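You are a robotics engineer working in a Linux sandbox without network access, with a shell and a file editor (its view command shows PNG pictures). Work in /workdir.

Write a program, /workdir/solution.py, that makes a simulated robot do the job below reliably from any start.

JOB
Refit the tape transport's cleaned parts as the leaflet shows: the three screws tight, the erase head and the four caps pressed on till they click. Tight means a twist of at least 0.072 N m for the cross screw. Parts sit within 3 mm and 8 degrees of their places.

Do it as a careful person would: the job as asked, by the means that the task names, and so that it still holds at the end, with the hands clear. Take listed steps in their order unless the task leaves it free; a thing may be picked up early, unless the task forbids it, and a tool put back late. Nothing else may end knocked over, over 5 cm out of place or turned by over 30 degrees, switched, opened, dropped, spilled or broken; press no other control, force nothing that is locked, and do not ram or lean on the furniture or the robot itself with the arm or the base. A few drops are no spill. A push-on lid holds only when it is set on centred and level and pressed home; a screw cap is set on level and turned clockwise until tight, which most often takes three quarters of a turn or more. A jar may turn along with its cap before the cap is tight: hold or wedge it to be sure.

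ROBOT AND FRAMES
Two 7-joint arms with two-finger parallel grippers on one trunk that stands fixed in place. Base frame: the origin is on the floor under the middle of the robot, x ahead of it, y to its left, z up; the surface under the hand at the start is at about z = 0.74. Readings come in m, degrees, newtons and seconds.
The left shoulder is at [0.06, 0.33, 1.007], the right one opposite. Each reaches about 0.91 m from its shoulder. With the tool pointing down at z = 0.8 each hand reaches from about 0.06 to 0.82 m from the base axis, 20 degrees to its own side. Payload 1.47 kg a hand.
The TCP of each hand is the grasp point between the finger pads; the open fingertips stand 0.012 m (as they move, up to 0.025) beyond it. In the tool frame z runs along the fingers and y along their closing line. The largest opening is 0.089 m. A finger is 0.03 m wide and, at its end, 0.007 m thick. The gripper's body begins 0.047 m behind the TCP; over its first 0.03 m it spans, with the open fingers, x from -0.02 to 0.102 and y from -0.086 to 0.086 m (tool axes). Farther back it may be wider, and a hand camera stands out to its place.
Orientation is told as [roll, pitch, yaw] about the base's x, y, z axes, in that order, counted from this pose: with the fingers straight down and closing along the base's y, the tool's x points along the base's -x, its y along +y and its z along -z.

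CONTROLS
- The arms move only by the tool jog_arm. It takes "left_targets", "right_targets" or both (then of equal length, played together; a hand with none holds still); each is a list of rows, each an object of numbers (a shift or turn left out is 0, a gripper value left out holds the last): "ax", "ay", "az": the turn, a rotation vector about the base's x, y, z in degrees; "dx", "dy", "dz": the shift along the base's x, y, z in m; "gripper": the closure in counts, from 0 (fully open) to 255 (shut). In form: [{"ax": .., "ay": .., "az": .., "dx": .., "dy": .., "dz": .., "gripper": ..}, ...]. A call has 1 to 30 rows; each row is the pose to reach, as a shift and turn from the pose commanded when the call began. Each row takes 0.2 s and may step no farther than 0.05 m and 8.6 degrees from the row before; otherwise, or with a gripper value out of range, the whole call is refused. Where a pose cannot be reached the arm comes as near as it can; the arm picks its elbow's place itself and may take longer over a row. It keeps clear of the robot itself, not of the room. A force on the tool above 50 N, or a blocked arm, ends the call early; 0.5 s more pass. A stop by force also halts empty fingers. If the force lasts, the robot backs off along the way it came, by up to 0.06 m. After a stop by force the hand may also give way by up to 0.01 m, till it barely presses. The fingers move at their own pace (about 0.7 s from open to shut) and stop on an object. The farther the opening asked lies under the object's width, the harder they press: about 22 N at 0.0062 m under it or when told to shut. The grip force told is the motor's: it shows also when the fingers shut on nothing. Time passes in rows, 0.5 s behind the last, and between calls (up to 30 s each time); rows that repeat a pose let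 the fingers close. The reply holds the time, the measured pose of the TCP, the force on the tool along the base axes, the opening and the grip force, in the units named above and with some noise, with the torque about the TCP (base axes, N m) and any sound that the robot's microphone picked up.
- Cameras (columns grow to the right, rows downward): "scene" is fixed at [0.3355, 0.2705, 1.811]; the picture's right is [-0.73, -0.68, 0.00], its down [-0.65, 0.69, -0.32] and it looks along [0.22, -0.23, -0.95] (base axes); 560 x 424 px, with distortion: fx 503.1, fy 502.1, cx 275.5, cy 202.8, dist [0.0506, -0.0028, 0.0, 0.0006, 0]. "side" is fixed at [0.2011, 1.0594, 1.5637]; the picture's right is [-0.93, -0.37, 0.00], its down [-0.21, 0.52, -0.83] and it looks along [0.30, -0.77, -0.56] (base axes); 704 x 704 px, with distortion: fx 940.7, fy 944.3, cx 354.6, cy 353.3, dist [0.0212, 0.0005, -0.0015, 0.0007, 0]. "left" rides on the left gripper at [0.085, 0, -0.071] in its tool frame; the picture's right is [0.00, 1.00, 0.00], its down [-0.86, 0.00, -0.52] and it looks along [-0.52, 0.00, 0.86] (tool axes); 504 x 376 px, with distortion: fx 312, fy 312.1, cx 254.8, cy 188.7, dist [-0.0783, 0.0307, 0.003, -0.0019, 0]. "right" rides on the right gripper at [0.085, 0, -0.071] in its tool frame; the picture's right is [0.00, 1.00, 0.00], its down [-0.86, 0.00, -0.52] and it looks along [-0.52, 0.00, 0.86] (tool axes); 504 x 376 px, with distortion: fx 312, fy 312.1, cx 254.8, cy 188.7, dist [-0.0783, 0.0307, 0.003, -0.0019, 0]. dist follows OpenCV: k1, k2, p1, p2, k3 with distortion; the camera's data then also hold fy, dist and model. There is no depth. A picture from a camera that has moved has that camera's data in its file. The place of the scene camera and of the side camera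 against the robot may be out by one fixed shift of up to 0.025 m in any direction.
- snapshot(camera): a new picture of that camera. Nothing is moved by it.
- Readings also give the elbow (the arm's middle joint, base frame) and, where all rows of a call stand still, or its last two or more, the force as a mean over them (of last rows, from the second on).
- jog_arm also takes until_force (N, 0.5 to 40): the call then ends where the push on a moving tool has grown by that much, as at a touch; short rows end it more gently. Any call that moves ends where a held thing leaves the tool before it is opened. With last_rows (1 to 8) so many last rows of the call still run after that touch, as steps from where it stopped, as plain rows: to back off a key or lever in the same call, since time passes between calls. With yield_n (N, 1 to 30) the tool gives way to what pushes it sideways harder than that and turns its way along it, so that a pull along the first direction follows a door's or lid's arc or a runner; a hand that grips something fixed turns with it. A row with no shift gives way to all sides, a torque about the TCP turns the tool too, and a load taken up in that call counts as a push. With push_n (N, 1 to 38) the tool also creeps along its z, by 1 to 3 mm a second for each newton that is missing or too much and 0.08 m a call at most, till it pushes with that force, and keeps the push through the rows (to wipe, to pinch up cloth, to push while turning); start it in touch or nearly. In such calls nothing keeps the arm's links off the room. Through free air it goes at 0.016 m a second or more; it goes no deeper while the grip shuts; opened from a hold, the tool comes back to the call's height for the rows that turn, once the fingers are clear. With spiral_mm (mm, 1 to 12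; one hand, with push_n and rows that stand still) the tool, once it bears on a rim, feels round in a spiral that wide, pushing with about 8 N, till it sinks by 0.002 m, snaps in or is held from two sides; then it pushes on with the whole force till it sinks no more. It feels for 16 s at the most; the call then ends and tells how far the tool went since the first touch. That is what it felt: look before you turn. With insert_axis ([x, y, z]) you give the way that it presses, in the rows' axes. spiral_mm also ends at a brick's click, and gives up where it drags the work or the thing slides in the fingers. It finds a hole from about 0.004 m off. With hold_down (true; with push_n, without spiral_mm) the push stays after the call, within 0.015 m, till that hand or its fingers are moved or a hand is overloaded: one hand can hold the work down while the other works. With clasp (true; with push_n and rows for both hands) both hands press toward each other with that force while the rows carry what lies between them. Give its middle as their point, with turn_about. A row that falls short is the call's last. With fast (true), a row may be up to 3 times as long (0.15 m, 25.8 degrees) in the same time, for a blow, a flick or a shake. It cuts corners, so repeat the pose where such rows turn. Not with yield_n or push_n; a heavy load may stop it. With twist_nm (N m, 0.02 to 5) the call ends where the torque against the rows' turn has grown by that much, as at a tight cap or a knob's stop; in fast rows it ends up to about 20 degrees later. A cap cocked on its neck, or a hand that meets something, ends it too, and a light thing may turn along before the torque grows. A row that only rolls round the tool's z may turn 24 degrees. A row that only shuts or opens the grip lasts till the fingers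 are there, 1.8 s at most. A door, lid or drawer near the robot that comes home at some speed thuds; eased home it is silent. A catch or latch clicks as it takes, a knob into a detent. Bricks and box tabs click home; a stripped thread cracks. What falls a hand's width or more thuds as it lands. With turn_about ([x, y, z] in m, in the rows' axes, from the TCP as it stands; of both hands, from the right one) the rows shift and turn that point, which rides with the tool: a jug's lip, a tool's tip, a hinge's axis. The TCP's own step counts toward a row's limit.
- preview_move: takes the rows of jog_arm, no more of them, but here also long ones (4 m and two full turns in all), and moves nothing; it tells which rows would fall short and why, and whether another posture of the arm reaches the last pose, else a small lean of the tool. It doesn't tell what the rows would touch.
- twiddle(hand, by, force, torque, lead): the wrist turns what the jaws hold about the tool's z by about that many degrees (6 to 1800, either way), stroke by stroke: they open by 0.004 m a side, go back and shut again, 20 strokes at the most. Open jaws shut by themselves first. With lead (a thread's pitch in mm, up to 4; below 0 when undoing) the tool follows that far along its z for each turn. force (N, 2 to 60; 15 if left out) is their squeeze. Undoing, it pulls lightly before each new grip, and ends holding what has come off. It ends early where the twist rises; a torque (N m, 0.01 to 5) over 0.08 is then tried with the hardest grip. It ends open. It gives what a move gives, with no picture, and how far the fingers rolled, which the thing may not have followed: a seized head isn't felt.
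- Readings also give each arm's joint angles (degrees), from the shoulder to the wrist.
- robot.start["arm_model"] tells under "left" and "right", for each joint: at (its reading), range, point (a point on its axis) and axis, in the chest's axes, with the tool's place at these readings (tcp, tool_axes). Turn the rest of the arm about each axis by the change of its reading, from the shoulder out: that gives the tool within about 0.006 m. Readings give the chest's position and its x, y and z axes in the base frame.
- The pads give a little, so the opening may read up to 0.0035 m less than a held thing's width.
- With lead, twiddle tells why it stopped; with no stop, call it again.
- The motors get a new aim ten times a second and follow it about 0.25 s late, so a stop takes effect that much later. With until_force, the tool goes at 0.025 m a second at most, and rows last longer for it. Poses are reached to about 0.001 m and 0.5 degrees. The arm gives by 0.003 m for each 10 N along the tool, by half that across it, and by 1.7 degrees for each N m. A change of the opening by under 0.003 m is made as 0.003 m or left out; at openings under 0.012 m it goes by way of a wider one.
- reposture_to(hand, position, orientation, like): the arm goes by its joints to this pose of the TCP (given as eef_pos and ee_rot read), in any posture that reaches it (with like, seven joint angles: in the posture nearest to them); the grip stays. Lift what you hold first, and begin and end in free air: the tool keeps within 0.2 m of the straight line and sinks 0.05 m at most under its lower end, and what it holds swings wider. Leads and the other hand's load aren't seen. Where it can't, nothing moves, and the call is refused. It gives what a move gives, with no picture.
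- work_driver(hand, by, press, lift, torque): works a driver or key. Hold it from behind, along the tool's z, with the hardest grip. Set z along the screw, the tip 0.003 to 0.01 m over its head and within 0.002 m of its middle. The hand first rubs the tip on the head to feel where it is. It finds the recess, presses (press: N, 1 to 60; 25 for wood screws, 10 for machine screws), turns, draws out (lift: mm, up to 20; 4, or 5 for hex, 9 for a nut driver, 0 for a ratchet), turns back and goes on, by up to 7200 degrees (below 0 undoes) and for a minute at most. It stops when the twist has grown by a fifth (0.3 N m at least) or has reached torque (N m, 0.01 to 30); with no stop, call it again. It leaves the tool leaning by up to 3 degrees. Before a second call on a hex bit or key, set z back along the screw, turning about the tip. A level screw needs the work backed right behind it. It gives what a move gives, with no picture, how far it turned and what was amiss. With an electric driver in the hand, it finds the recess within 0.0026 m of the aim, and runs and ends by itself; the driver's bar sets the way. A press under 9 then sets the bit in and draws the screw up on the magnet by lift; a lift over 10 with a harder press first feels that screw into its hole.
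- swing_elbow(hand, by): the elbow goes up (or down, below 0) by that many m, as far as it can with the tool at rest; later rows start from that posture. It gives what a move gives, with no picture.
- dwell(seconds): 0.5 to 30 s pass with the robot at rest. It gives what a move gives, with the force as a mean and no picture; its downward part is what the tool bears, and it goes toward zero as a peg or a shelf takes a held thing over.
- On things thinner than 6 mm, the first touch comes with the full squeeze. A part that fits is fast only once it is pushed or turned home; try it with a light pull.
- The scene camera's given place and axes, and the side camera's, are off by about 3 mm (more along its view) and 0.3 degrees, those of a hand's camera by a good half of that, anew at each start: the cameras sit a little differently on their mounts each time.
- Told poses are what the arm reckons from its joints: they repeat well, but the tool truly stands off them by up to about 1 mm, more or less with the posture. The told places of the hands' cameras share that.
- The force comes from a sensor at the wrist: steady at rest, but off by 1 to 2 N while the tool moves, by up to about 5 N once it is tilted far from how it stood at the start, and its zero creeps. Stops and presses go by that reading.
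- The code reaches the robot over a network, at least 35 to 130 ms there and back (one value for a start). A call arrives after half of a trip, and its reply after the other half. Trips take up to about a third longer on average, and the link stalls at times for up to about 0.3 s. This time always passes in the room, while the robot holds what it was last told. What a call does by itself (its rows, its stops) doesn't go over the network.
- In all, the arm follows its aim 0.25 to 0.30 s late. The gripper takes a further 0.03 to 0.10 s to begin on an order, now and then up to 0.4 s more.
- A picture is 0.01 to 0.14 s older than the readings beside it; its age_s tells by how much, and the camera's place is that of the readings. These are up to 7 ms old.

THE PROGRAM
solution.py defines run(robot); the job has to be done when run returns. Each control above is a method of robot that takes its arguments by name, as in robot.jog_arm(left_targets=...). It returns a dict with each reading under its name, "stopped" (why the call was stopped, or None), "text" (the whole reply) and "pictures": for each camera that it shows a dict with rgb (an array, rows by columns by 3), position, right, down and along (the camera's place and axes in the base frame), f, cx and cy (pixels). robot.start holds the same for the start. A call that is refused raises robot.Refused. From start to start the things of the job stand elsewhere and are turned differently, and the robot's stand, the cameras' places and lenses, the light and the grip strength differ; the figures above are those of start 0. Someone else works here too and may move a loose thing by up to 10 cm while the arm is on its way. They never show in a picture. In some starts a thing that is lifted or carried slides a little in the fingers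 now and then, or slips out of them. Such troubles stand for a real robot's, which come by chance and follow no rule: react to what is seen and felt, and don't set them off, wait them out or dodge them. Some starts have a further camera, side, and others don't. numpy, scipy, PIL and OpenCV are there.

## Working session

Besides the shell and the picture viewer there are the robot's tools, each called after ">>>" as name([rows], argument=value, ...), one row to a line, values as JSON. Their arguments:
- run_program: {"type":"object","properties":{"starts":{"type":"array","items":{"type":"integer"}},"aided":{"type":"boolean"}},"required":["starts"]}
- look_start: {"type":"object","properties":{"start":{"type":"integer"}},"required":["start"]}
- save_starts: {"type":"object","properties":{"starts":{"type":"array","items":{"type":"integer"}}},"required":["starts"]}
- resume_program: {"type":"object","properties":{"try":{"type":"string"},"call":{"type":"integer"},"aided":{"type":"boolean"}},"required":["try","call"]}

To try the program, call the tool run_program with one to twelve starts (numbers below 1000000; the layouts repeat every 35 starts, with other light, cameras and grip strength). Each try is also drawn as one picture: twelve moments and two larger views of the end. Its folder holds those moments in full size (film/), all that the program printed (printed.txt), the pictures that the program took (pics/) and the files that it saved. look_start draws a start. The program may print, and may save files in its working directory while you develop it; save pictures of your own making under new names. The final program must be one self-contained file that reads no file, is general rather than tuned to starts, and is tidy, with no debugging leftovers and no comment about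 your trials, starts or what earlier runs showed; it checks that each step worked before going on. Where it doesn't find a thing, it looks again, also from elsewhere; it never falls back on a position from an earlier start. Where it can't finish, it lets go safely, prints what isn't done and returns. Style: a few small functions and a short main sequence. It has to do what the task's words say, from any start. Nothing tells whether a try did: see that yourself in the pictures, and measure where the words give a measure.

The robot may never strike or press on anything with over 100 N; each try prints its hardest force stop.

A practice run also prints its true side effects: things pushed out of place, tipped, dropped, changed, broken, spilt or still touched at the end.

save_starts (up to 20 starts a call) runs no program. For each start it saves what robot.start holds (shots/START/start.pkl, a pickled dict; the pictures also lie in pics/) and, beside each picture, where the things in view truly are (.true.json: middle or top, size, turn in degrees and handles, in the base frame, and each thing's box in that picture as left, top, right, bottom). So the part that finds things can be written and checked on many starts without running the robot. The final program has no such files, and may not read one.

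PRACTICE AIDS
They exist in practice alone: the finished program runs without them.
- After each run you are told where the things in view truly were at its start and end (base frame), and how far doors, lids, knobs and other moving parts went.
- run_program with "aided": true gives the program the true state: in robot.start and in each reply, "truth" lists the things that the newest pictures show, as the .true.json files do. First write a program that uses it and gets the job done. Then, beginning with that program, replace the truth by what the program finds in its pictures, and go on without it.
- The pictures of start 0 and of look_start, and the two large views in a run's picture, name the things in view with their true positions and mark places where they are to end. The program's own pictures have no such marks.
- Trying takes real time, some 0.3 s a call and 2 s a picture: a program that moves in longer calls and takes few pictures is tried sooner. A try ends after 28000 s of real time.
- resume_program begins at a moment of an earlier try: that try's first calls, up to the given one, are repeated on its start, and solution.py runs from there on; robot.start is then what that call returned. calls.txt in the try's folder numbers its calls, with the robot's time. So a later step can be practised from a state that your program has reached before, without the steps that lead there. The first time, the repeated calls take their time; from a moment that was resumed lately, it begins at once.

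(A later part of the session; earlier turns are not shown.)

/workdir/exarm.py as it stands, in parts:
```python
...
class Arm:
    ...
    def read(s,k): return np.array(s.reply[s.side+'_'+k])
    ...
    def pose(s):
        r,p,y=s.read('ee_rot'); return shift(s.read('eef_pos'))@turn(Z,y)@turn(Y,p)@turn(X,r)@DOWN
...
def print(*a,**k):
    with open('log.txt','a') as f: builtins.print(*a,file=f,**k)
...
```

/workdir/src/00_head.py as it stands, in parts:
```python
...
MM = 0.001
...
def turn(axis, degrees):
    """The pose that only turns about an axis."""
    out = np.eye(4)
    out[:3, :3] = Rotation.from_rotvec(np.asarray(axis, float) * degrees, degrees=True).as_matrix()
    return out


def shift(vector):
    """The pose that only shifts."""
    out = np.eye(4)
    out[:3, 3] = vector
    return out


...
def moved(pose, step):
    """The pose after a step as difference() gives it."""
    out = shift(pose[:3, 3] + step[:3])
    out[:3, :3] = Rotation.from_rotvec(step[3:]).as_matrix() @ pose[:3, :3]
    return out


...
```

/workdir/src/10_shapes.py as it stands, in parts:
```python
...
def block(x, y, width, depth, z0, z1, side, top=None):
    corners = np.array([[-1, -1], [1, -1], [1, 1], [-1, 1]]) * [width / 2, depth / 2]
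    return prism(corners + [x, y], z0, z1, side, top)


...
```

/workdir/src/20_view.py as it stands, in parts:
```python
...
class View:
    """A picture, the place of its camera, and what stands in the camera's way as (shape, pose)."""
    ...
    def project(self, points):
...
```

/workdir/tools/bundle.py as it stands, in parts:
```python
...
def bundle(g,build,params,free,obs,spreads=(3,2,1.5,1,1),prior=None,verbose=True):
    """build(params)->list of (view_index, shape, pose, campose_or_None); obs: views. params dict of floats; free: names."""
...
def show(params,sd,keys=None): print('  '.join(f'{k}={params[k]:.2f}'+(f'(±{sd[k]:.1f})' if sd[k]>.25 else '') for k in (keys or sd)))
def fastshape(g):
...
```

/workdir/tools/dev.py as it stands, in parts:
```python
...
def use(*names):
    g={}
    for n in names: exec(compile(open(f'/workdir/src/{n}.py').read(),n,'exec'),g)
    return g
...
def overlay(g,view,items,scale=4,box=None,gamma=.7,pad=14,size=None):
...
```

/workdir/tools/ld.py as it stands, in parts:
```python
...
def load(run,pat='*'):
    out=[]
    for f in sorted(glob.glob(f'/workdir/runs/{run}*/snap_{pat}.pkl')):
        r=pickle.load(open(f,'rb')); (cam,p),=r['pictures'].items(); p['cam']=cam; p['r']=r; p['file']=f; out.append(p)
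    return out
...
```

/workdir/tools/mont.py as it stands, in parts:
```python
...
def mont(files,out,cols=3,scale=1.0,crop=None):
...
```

View /workdir/v/a.png

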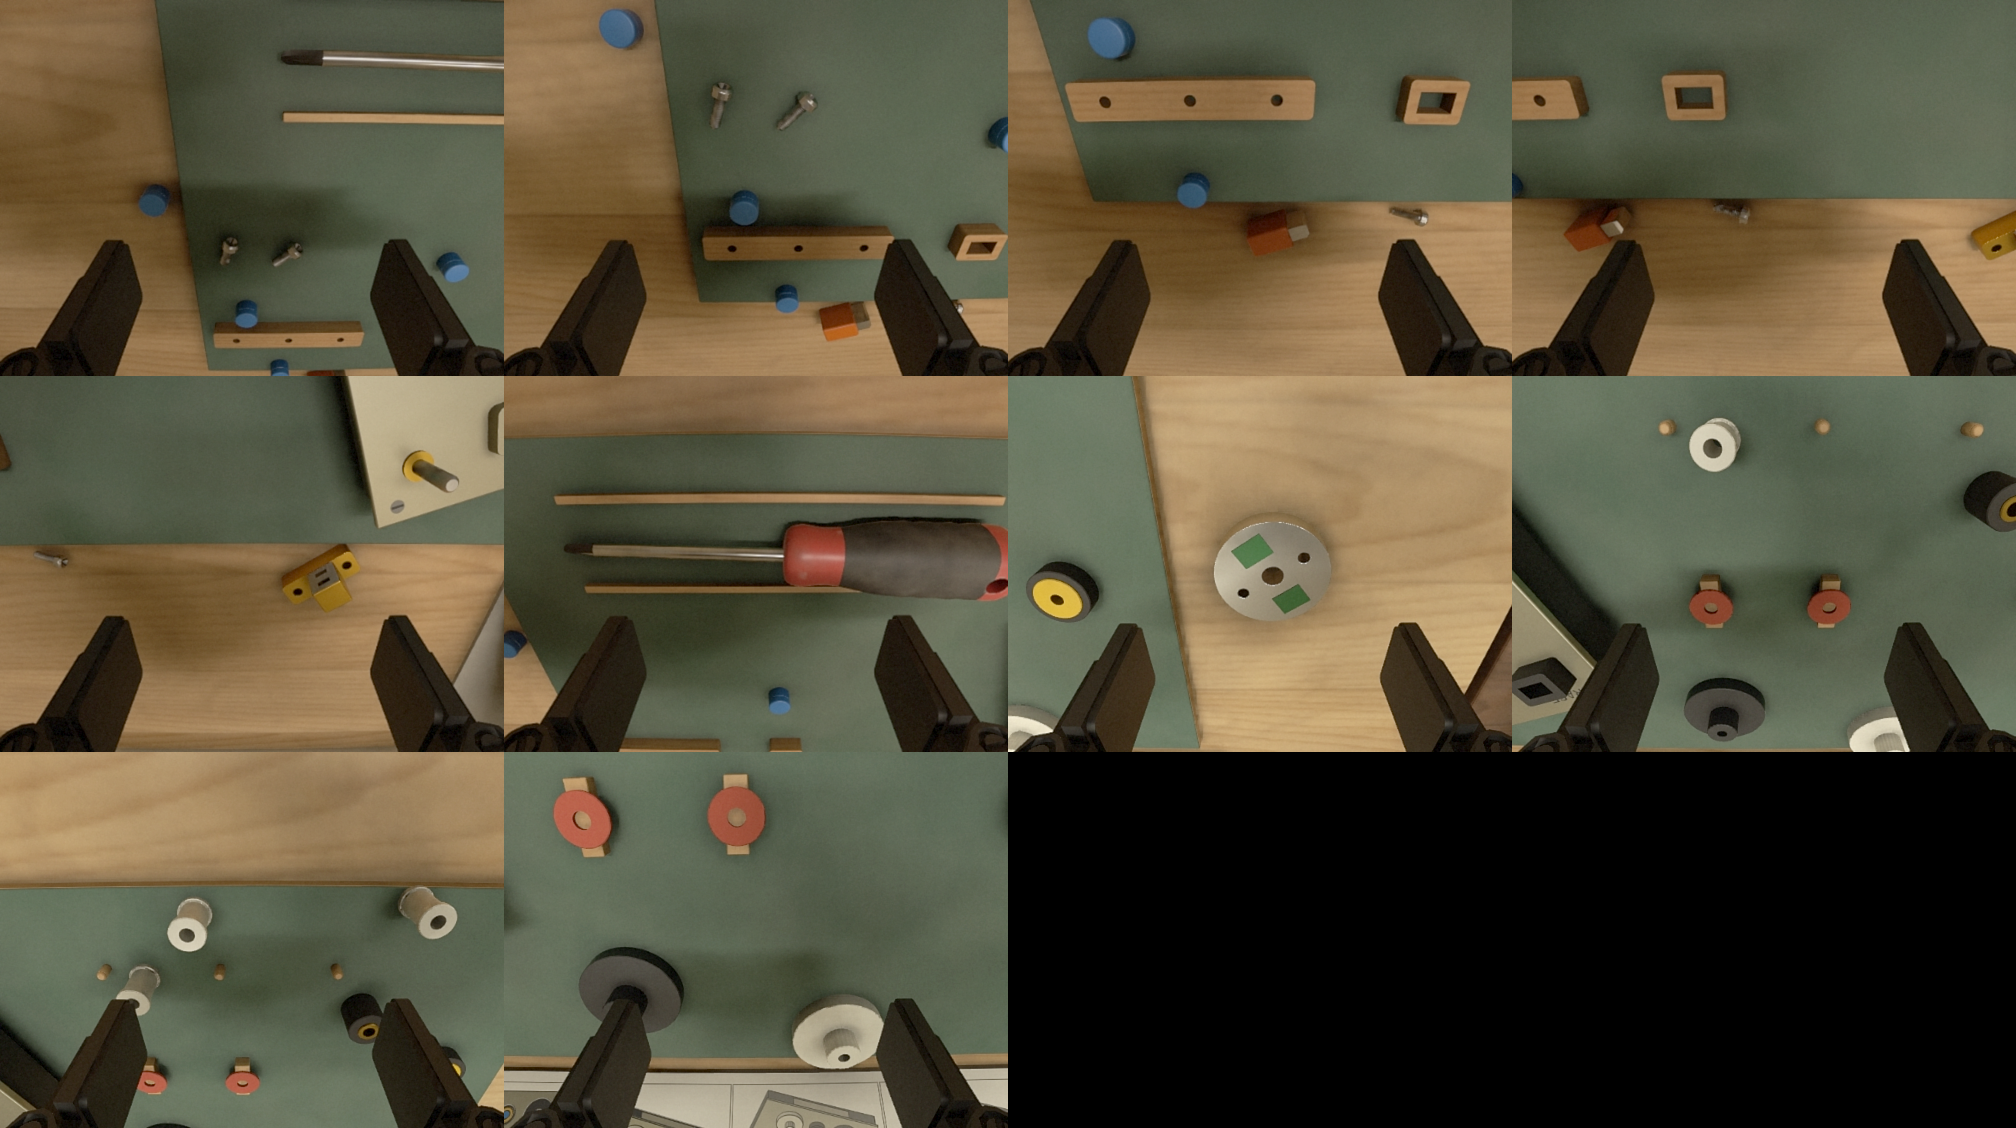

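View /workdir/v/b.png

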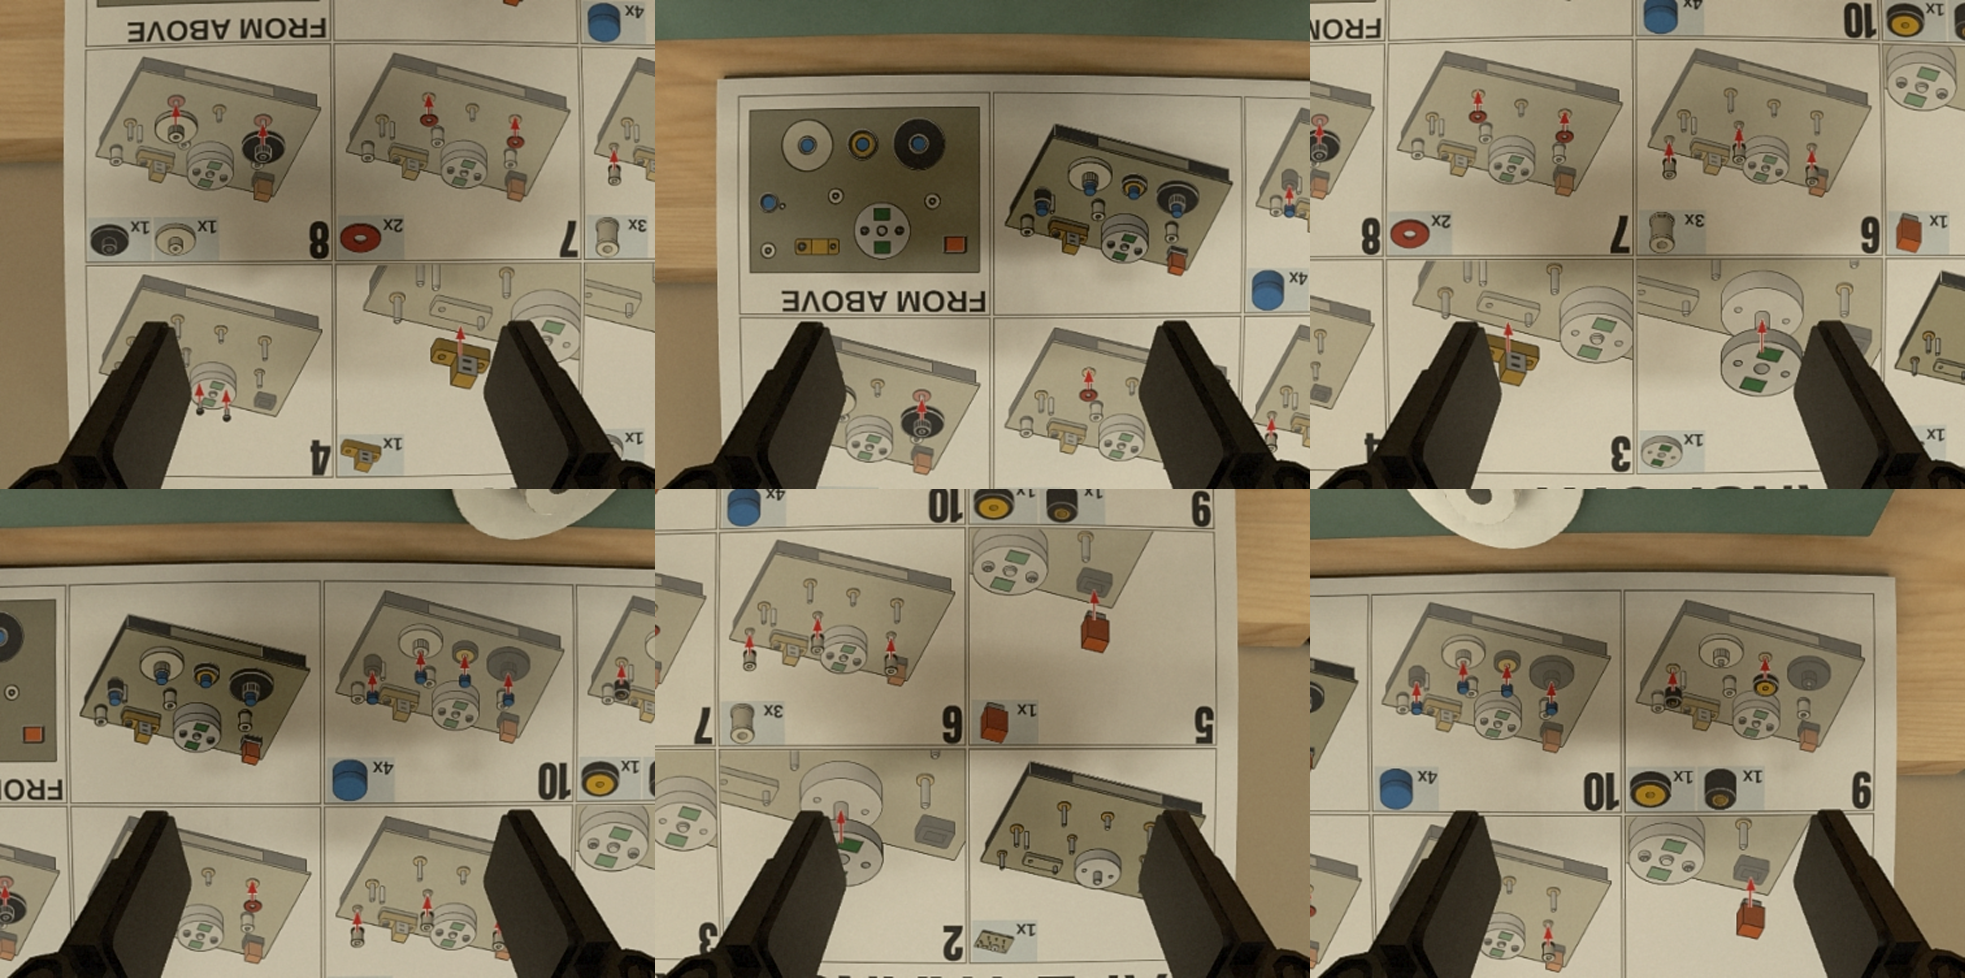

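View /workdir/v/c.png

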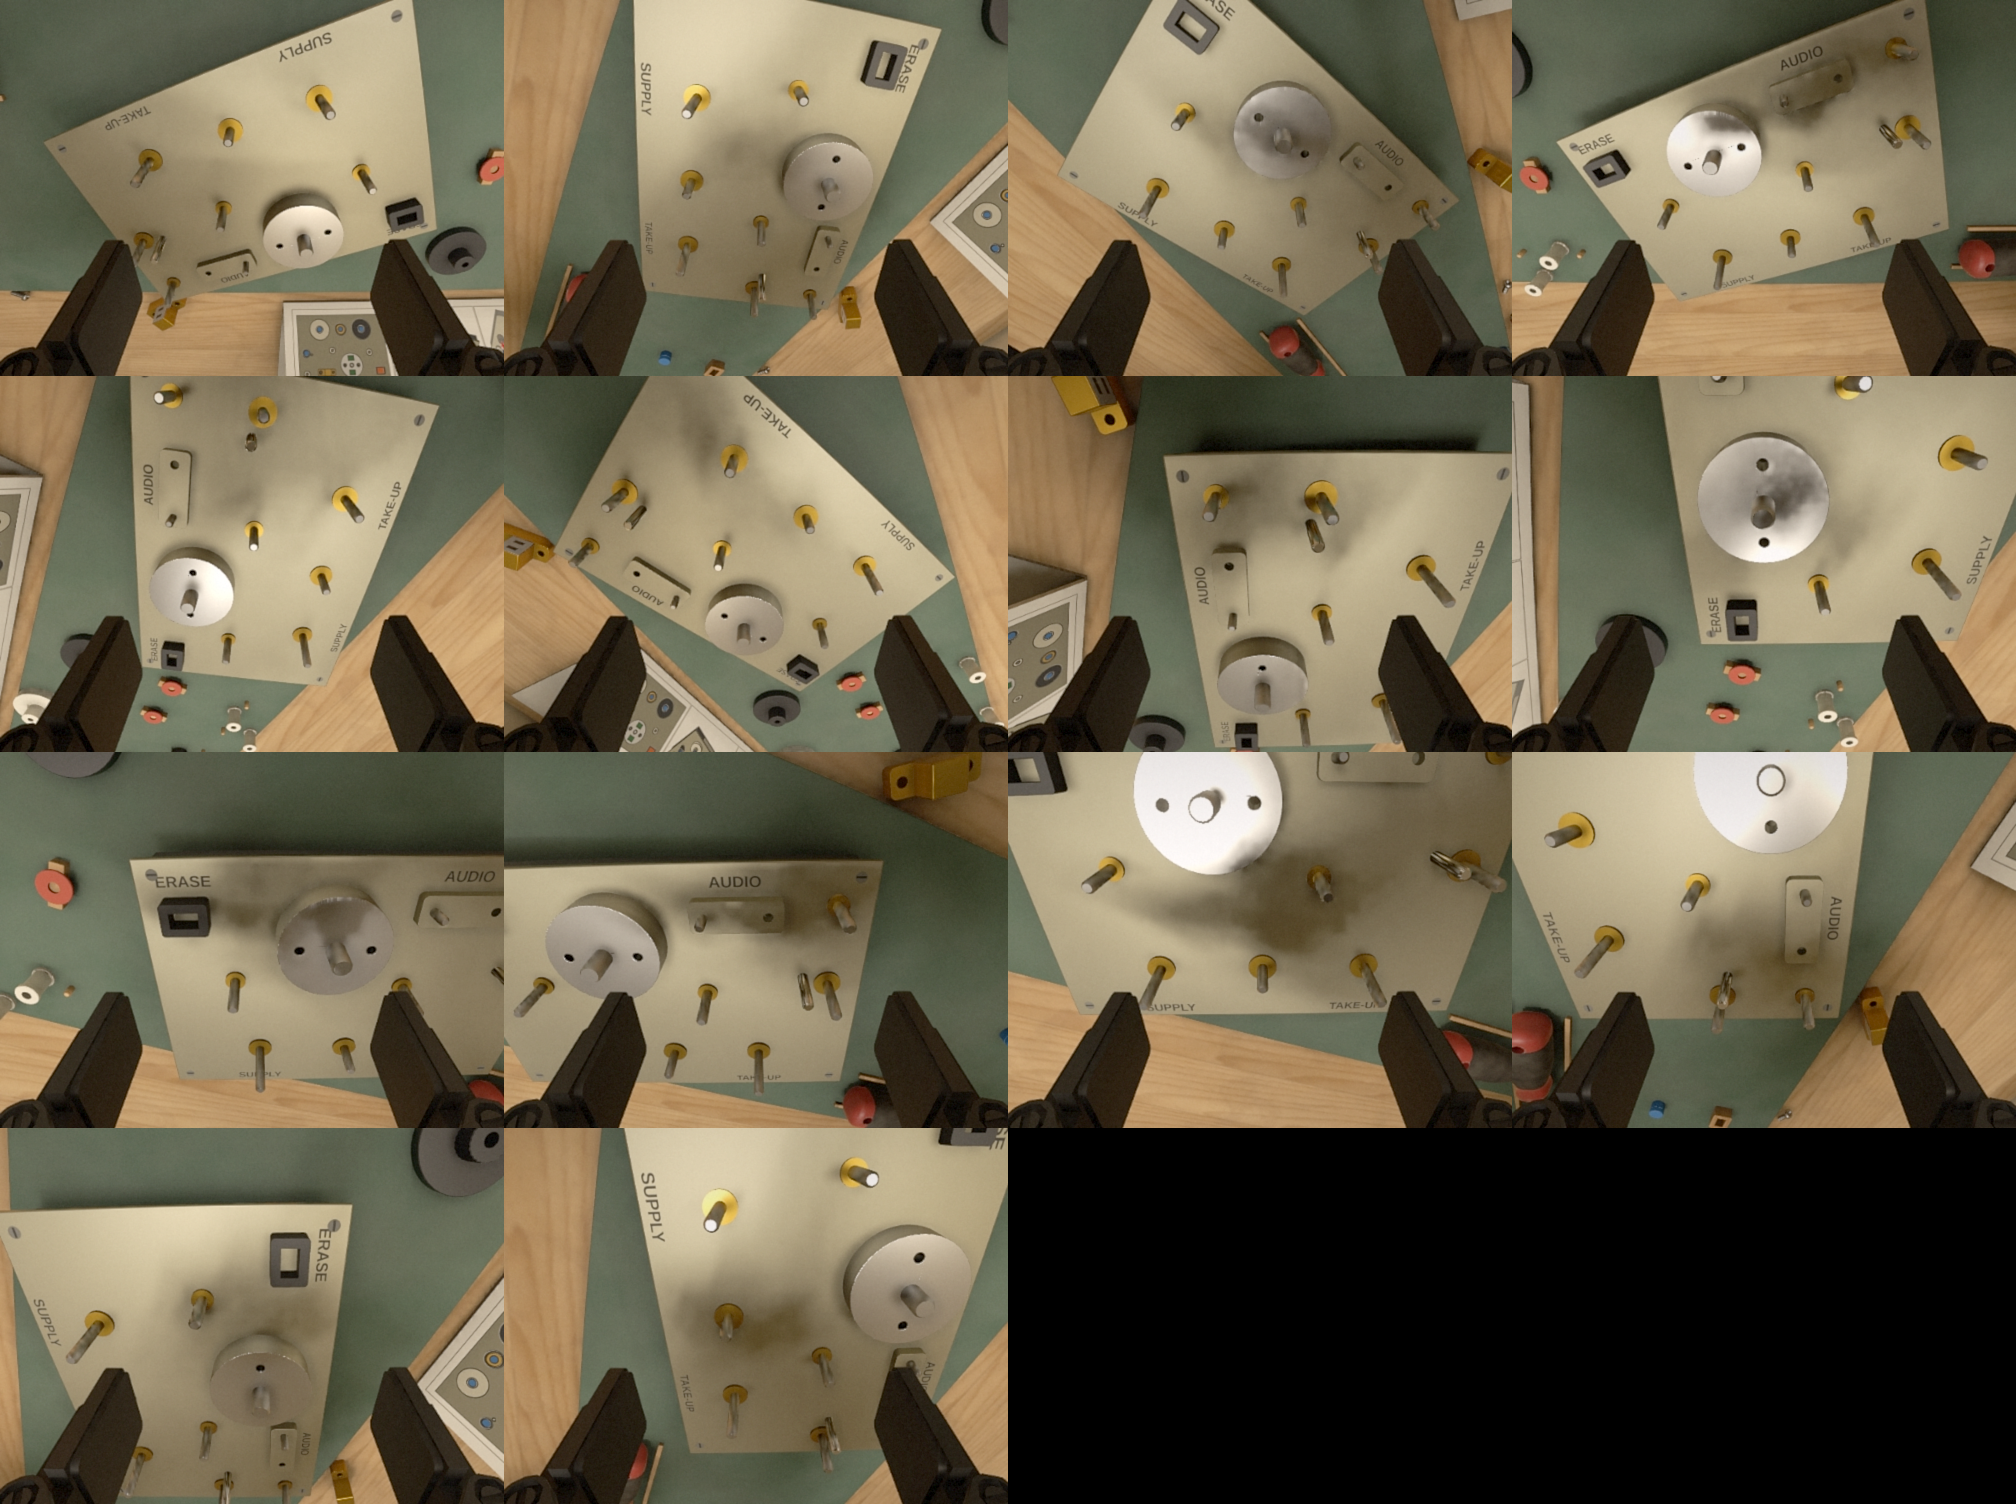

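```bash
cd /workdir; mkdir -p fit; cat > fit/ch.py <<'E'
import sys; sys.path.insert(0,'/workdir/tools')
from bundle import *
import pickle,time
g=use('00_head','10_shapes','20_view'); globals().update({k:g[k] for k in 'rod block shift turn X Y Z View apply inverse moved MM'.split()})
F=fastshape(g)
P=load('004_start0','*ch*'); V=[View(p) for p in P]; C0=[v.pose.copy() for v in V]
mask=[]
c=(0,0,0)
posts=dict(su=(-58.5,-46.5,8,34),id=(0,-46.5,8,24),ta=(58,-46.5,8,34),g1=(-72,13,6,26),g2=(28,6.5,6,26),g3=(100,62,6,26),pi=(99,12.5,8,32))
p=dict(x=617,y=-59,z=778,yaw=-69,rx=0,ry=0,W=240,D=170,ch=2,dx=-20,dy=44,dr=29,dh=16,sr=5,sh=15,hx=18,hr=2.2,ax=48,ay=58,aw=48,ad=16,ah=4,px=31,pr=2,ph=10,ox=65,or_=2.2,ex=-95,ey=57,ew=24,ed=18,eh=8,iw=14,id_=8,cx=85,cy=16,cr=2.5,chh=28,kx=110,ky=77,kr=3.5)
for k,(x,y,r,h) in posts.items(): p.update({k+'x':x,k+'y':y,k+'R':r,k+'h':h,k+'r':2.7})
for k in range(6): p['m%d'%k]=0
for i in range(len(V)):
    for k in range(6): p['v%d_%d'%(i,k)]=0
import functools
geo=[k for k in p if k not in ('x','y','z','yaw','rx','ry') and not k.startswith('m') and not k.startswith('v')]
@functools.lru_cache(4)
def shape(t):
    p=dict(zip(geo,t))
    S=[block(0,0,p['W'],p['D'],-3,0,c),rod(p['dx'],p['dy'],p['dr'],-1,p['dh'],c),rod(p['dx'],p['dy'],p['sr'],5,p['dh']+p['sh'],c)]
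    S+=[rod(p['dx']+s*p['hx'],p['dy'],p['hr'],p['dh']-1,p['dh']+.05,c) for s in (-1,1)]
    S+=[block(p['ax'],p['ay'],p['aw'],p['ad'],-1,p['ah'],c),rod(p['px'],p['ay'],p['pr'],1,p['ah']+p['ph'],c),rod(p['ox'],p['ay'],p['or_'],1,p['ah']+.05,c)]
    S+=[block(p['ex'],p['ey'],p['ew'],p['ed'],-1,p['eh'],c),block(p['ex'],p['ey'],p['iw'],p['id_'],1,p['eh']+.05,c),rod(p['cx'],p['cy'],p['cr'],-1,p['chh'],c)]
    S+=[rod(a*p['kx'],b*p['ky'],p['kr'],-1,.3,c) for a in(-1,1) for b in (-1,1)]
    for k in posts: S+=[rod(p[k+'x'],p[k+'y'],p[k+'R'],-1,p['ch'],c),rod(p[k+'x'],p[k+'y'],p[k+'r'],.5,p[k+'h'],c)]
    return F(S,edge_gap=2.03)
def small(v): return moved(np.eye(4),np.r_[np.array(v[:3])*MM,np.radians(v[3:])])
def build(p):
    sh=shape(tuple(p[k] for k in geo)); po=shift(np.array([p['x'],p['y'],p['z']])*MM)@turn(Z,p['yaw'])@turn(X,p['rx'])@turn(Y,p['ry'])
    M=small([p['m%d'%k] for k in range(6)])
    return [(i,sh,po,C0[i]@M@small([p['v%d_%d'%(i,k)] for k in range(6)])) for i in range(len(V))]
# crude finger mask
import types
def shows(s,pts,border=3):
    uv=s.project(pts); u,v=uv.T
    return (u>3)&(u<500)&(v>3)&(v<372)&~((v>236)&(((u<148)&(u>100-(v-240)*1.0))|((u>366)&(u<412+(v-240)*1.0))))
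for v in V: v.shows=types.MethodType(shows,v)
prior={k:(.3 if int(k[-1])<3 else .06) for k in p if k.startswith('v')}; prior.update({'m%d'%k:(2 if k<3 else .3) for k in range(6)}); prior.update(rx=.2,ry=.2)
if __name__=='__main__':
    t=time.time()
    base=['x','y','z','yaw']+['m%d'%k for k in range(6)]
    p,sd=bundle(g,build,p,base,V,(5,4,3,2),prior); show(p,sd)
    pickle.dump(p,open('/workdir/fit/ch.pkl','wb'))
    it=build(p); mont([overlay(g,V[i],[(it[i][1],it[i][2])],2,(0,0,504,376)) for i in (6,7,9,12)],'/workdir/v/a.png',2); print(time.time()-t)
E
python fit/ch.py
```

```text
n 15419 mad 0.682 quality 0.368
x=617.18  y=-58.73  z=778.40(±1.6)  yaw=-69.28  m0=-0.19  m1=-0.17(±0.8)  m2=0.06(±1.4)  m3=0.02  m4=-0.08  m5=0.16
1.100339412689209
```

View /workdir/v/a.png

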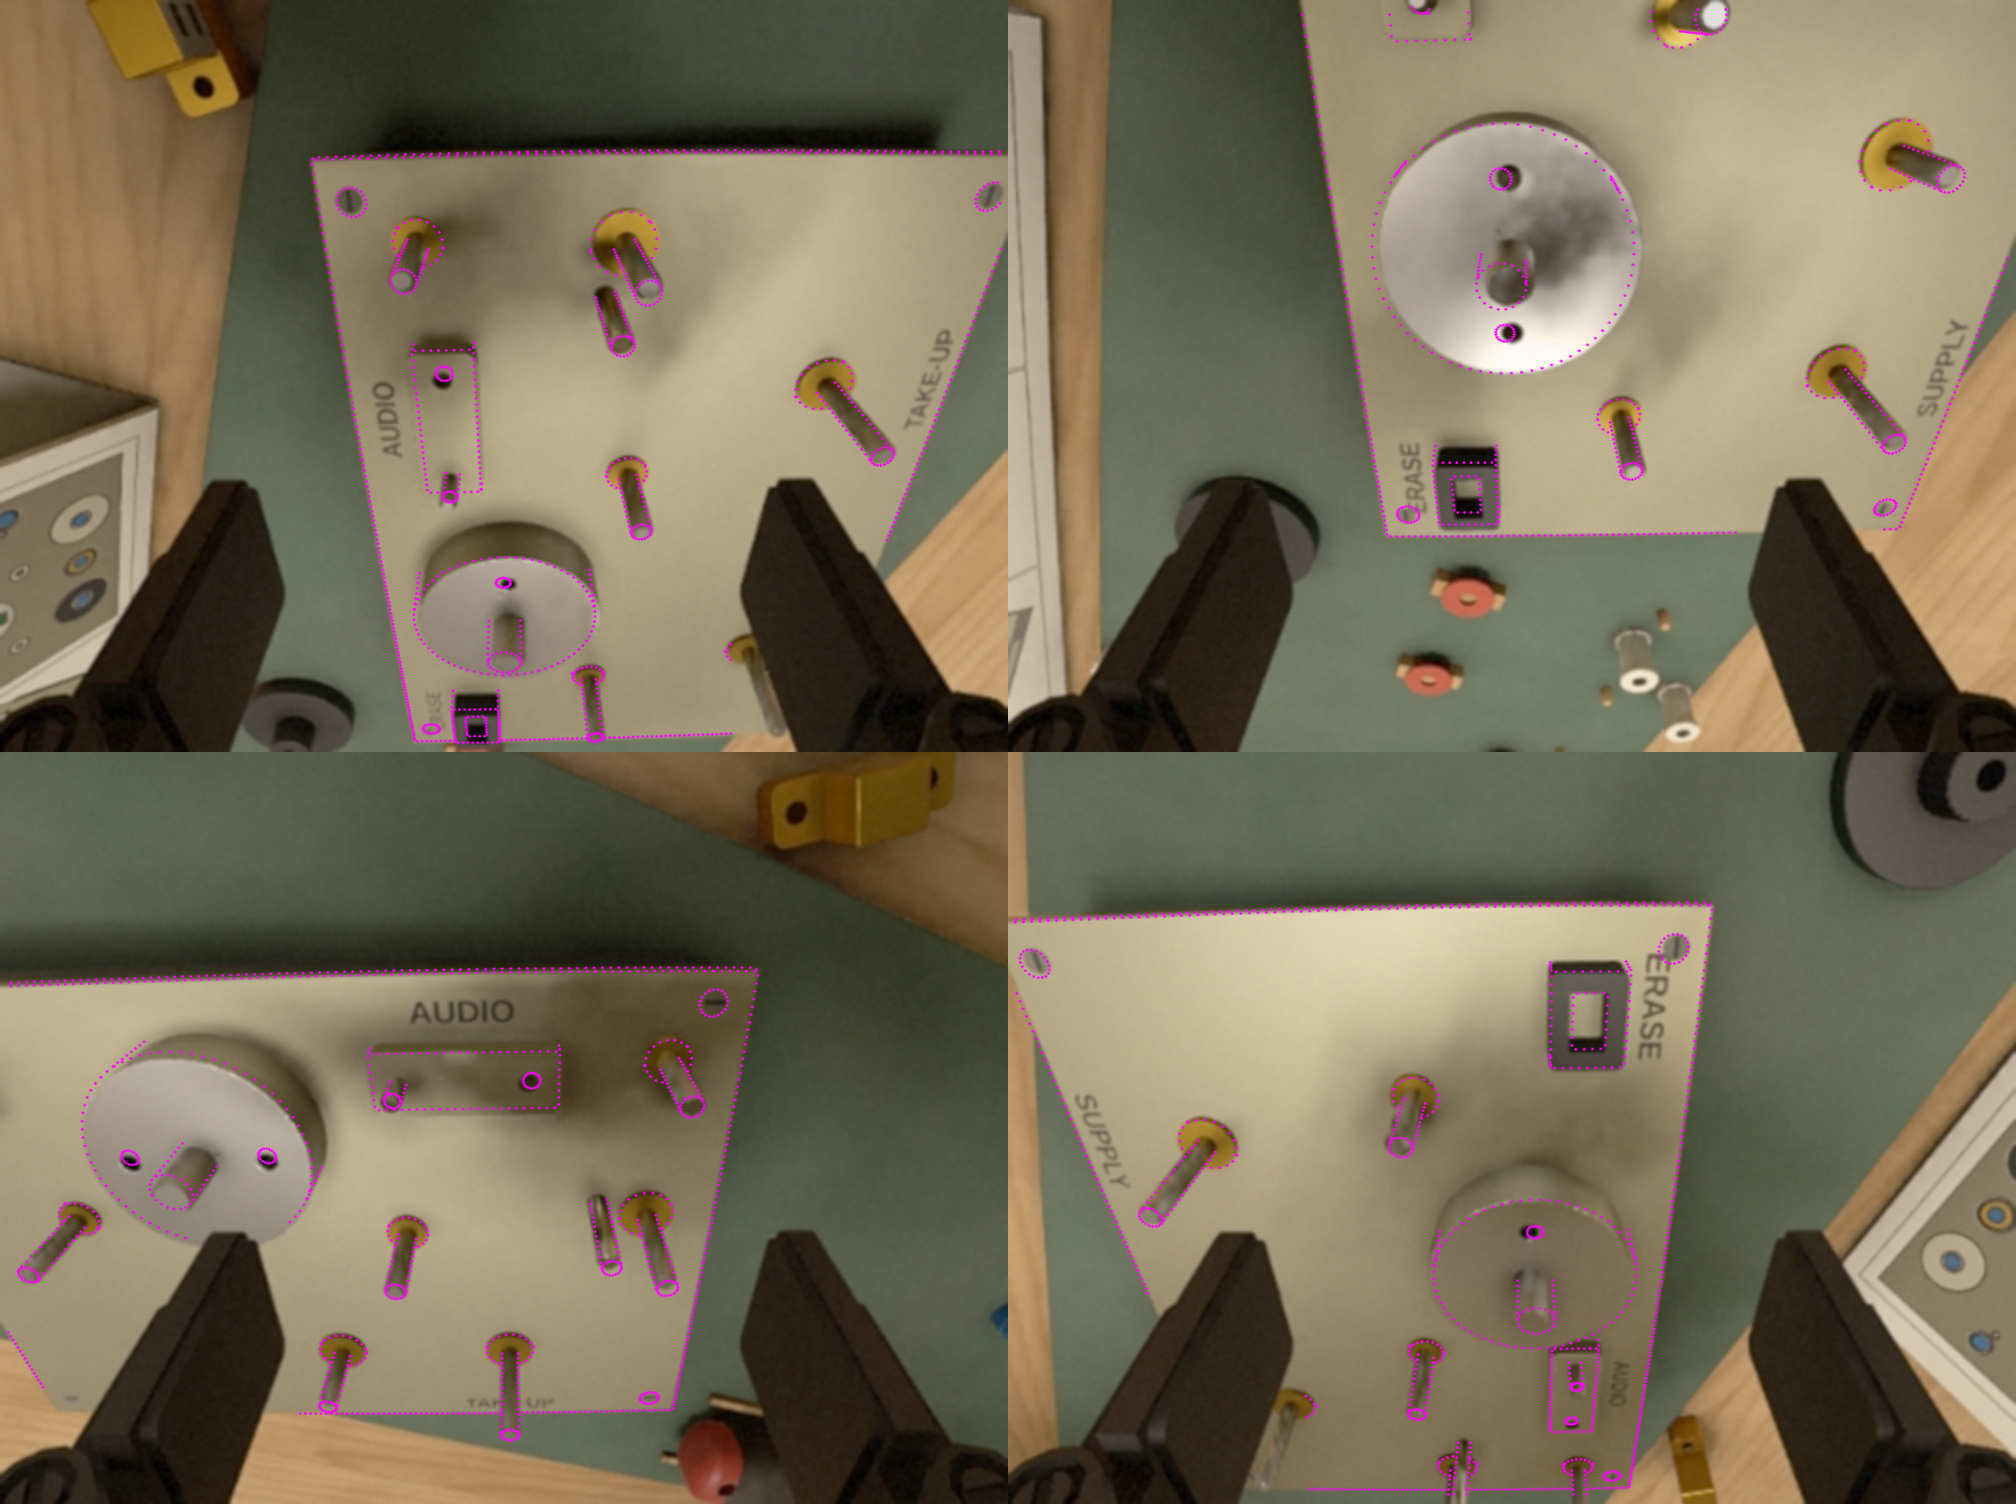

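```bash
cd /workdir; cat > fit/ch2.py <<'E'
exec(open('/workdir/fit/ch.py').read().split("if __name__")[0])
p=pickle.load(open('/workdir/fit/ch.pkl','rb')); p['z']=778; p['dy']=42.6
free=[k for k in p if k not in ('W','D','z')]
p,sd=bundle(g,build,p,free,V,(2.5,2,1.5,1,1,.8,.8),prior); show(p,sd,[k for k in sd if not k.startswith('v')])
print(np.array([[p['v%d_%d'%(i,k)] for k in range(6)] for i in range(len(V))]).round(2))
pickle.dump(p,open('/workdir/fit/ch2.pkl','wb'))
it=build(p); mont([overlay(g,V[i],[(it[i][1],it[i][2])],2,(0,0,504,376)) for i in (6,7,9,12)],'/workdir/v/a.png',2)
E
python fit/ch2.py
```

```text
n 16184 mad 0.214 quality 0.549
x=617.44  y=-58.59  yaw=-69.33  rx=0.02  ry=0.02  ch=0.55  dx=-20.15  dy=42.20  dr=29.03  dh=15.97  sr=4.89  sh=16.36  hx=18.12  hr=2.45  ax=48.20  ay=58.25  aw=48.10  ad=17.91  ah=5.99  px=31.15  pr=2.49  ph=7.08  ox=64.39  or_=2.43  ex=-95.56  ey=56.31  ew=23.92  ed=17.99  eh=9.99  iw=14.57  id_=8.55  cx=85.00  cy=15.94  cr=2.90  chh=25.21  kx=110.73  ky=77.06  kr=2.85  sux=-58.39  suy=-47.33  suR=8.31  suh=32.80  sur=2.91  idx=-0.05  idy=-47.39  idR=8.31  idh=20.85  idr=2.92  tax=58.30  tay=-47.43  taR=8.29  tah=32.98  tar=2.94  g1x=-72.43  g1y=12.07  g1R=6.26  g1h=25.40  g1r=2.93  g2x=28.11  g2y=5.94  g2R=6.26  g2h=25.41  g2r=2.90  g3x=100.52  g3y=62.24  g3R=6.22  g3h=25.52  g3r=2.89  pix=99.54  piy=11.98  piR=8.29  pih=28.81  pir=2.97  m0=-0.18  m1=-0.24  m2=0.32  m3=0.06  m4=-0.08  m5=0.12
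[[ 0.08 -0.14 -0.16 -0.04  0.03 -0.03]
 [-0.04  0.11 -0.31 -0.    0.02 -0.  ]
 [-0.12 -0.14  0.08 -0.01 -0.03  0.  ]
 [ 0.04 -0.01 -0.   -0.02  0.01  0.01]
 [ 0.1   0.04 -0.02  0.02  0.01 -0.02]
 [ 0.12 -0.14  0.03 -0.    0.   -0.03]
 [-0.09 -0.23 -0.    0.04 -0.02 -0.01]
 [-0.2   0.19  0.15 -0.01 -0.02  0.01]
 [-0.24 -0.09  0.16  0.   -0.01  0.01]
 [ 0.2  -0.26 -0.25  0.01  0.03  0.02]
 [-0.03  0.21  0.22 -0.05 -0.01  0.02]
 [ 0.16  0.43  0.3   0.   -0.    0.03]
 [ 0.24 -0.13 -0.26  0.03 -0.02 -0.  ]
 [-0.23  0.15  0.08  0.03  0.01 -0.02]]
```

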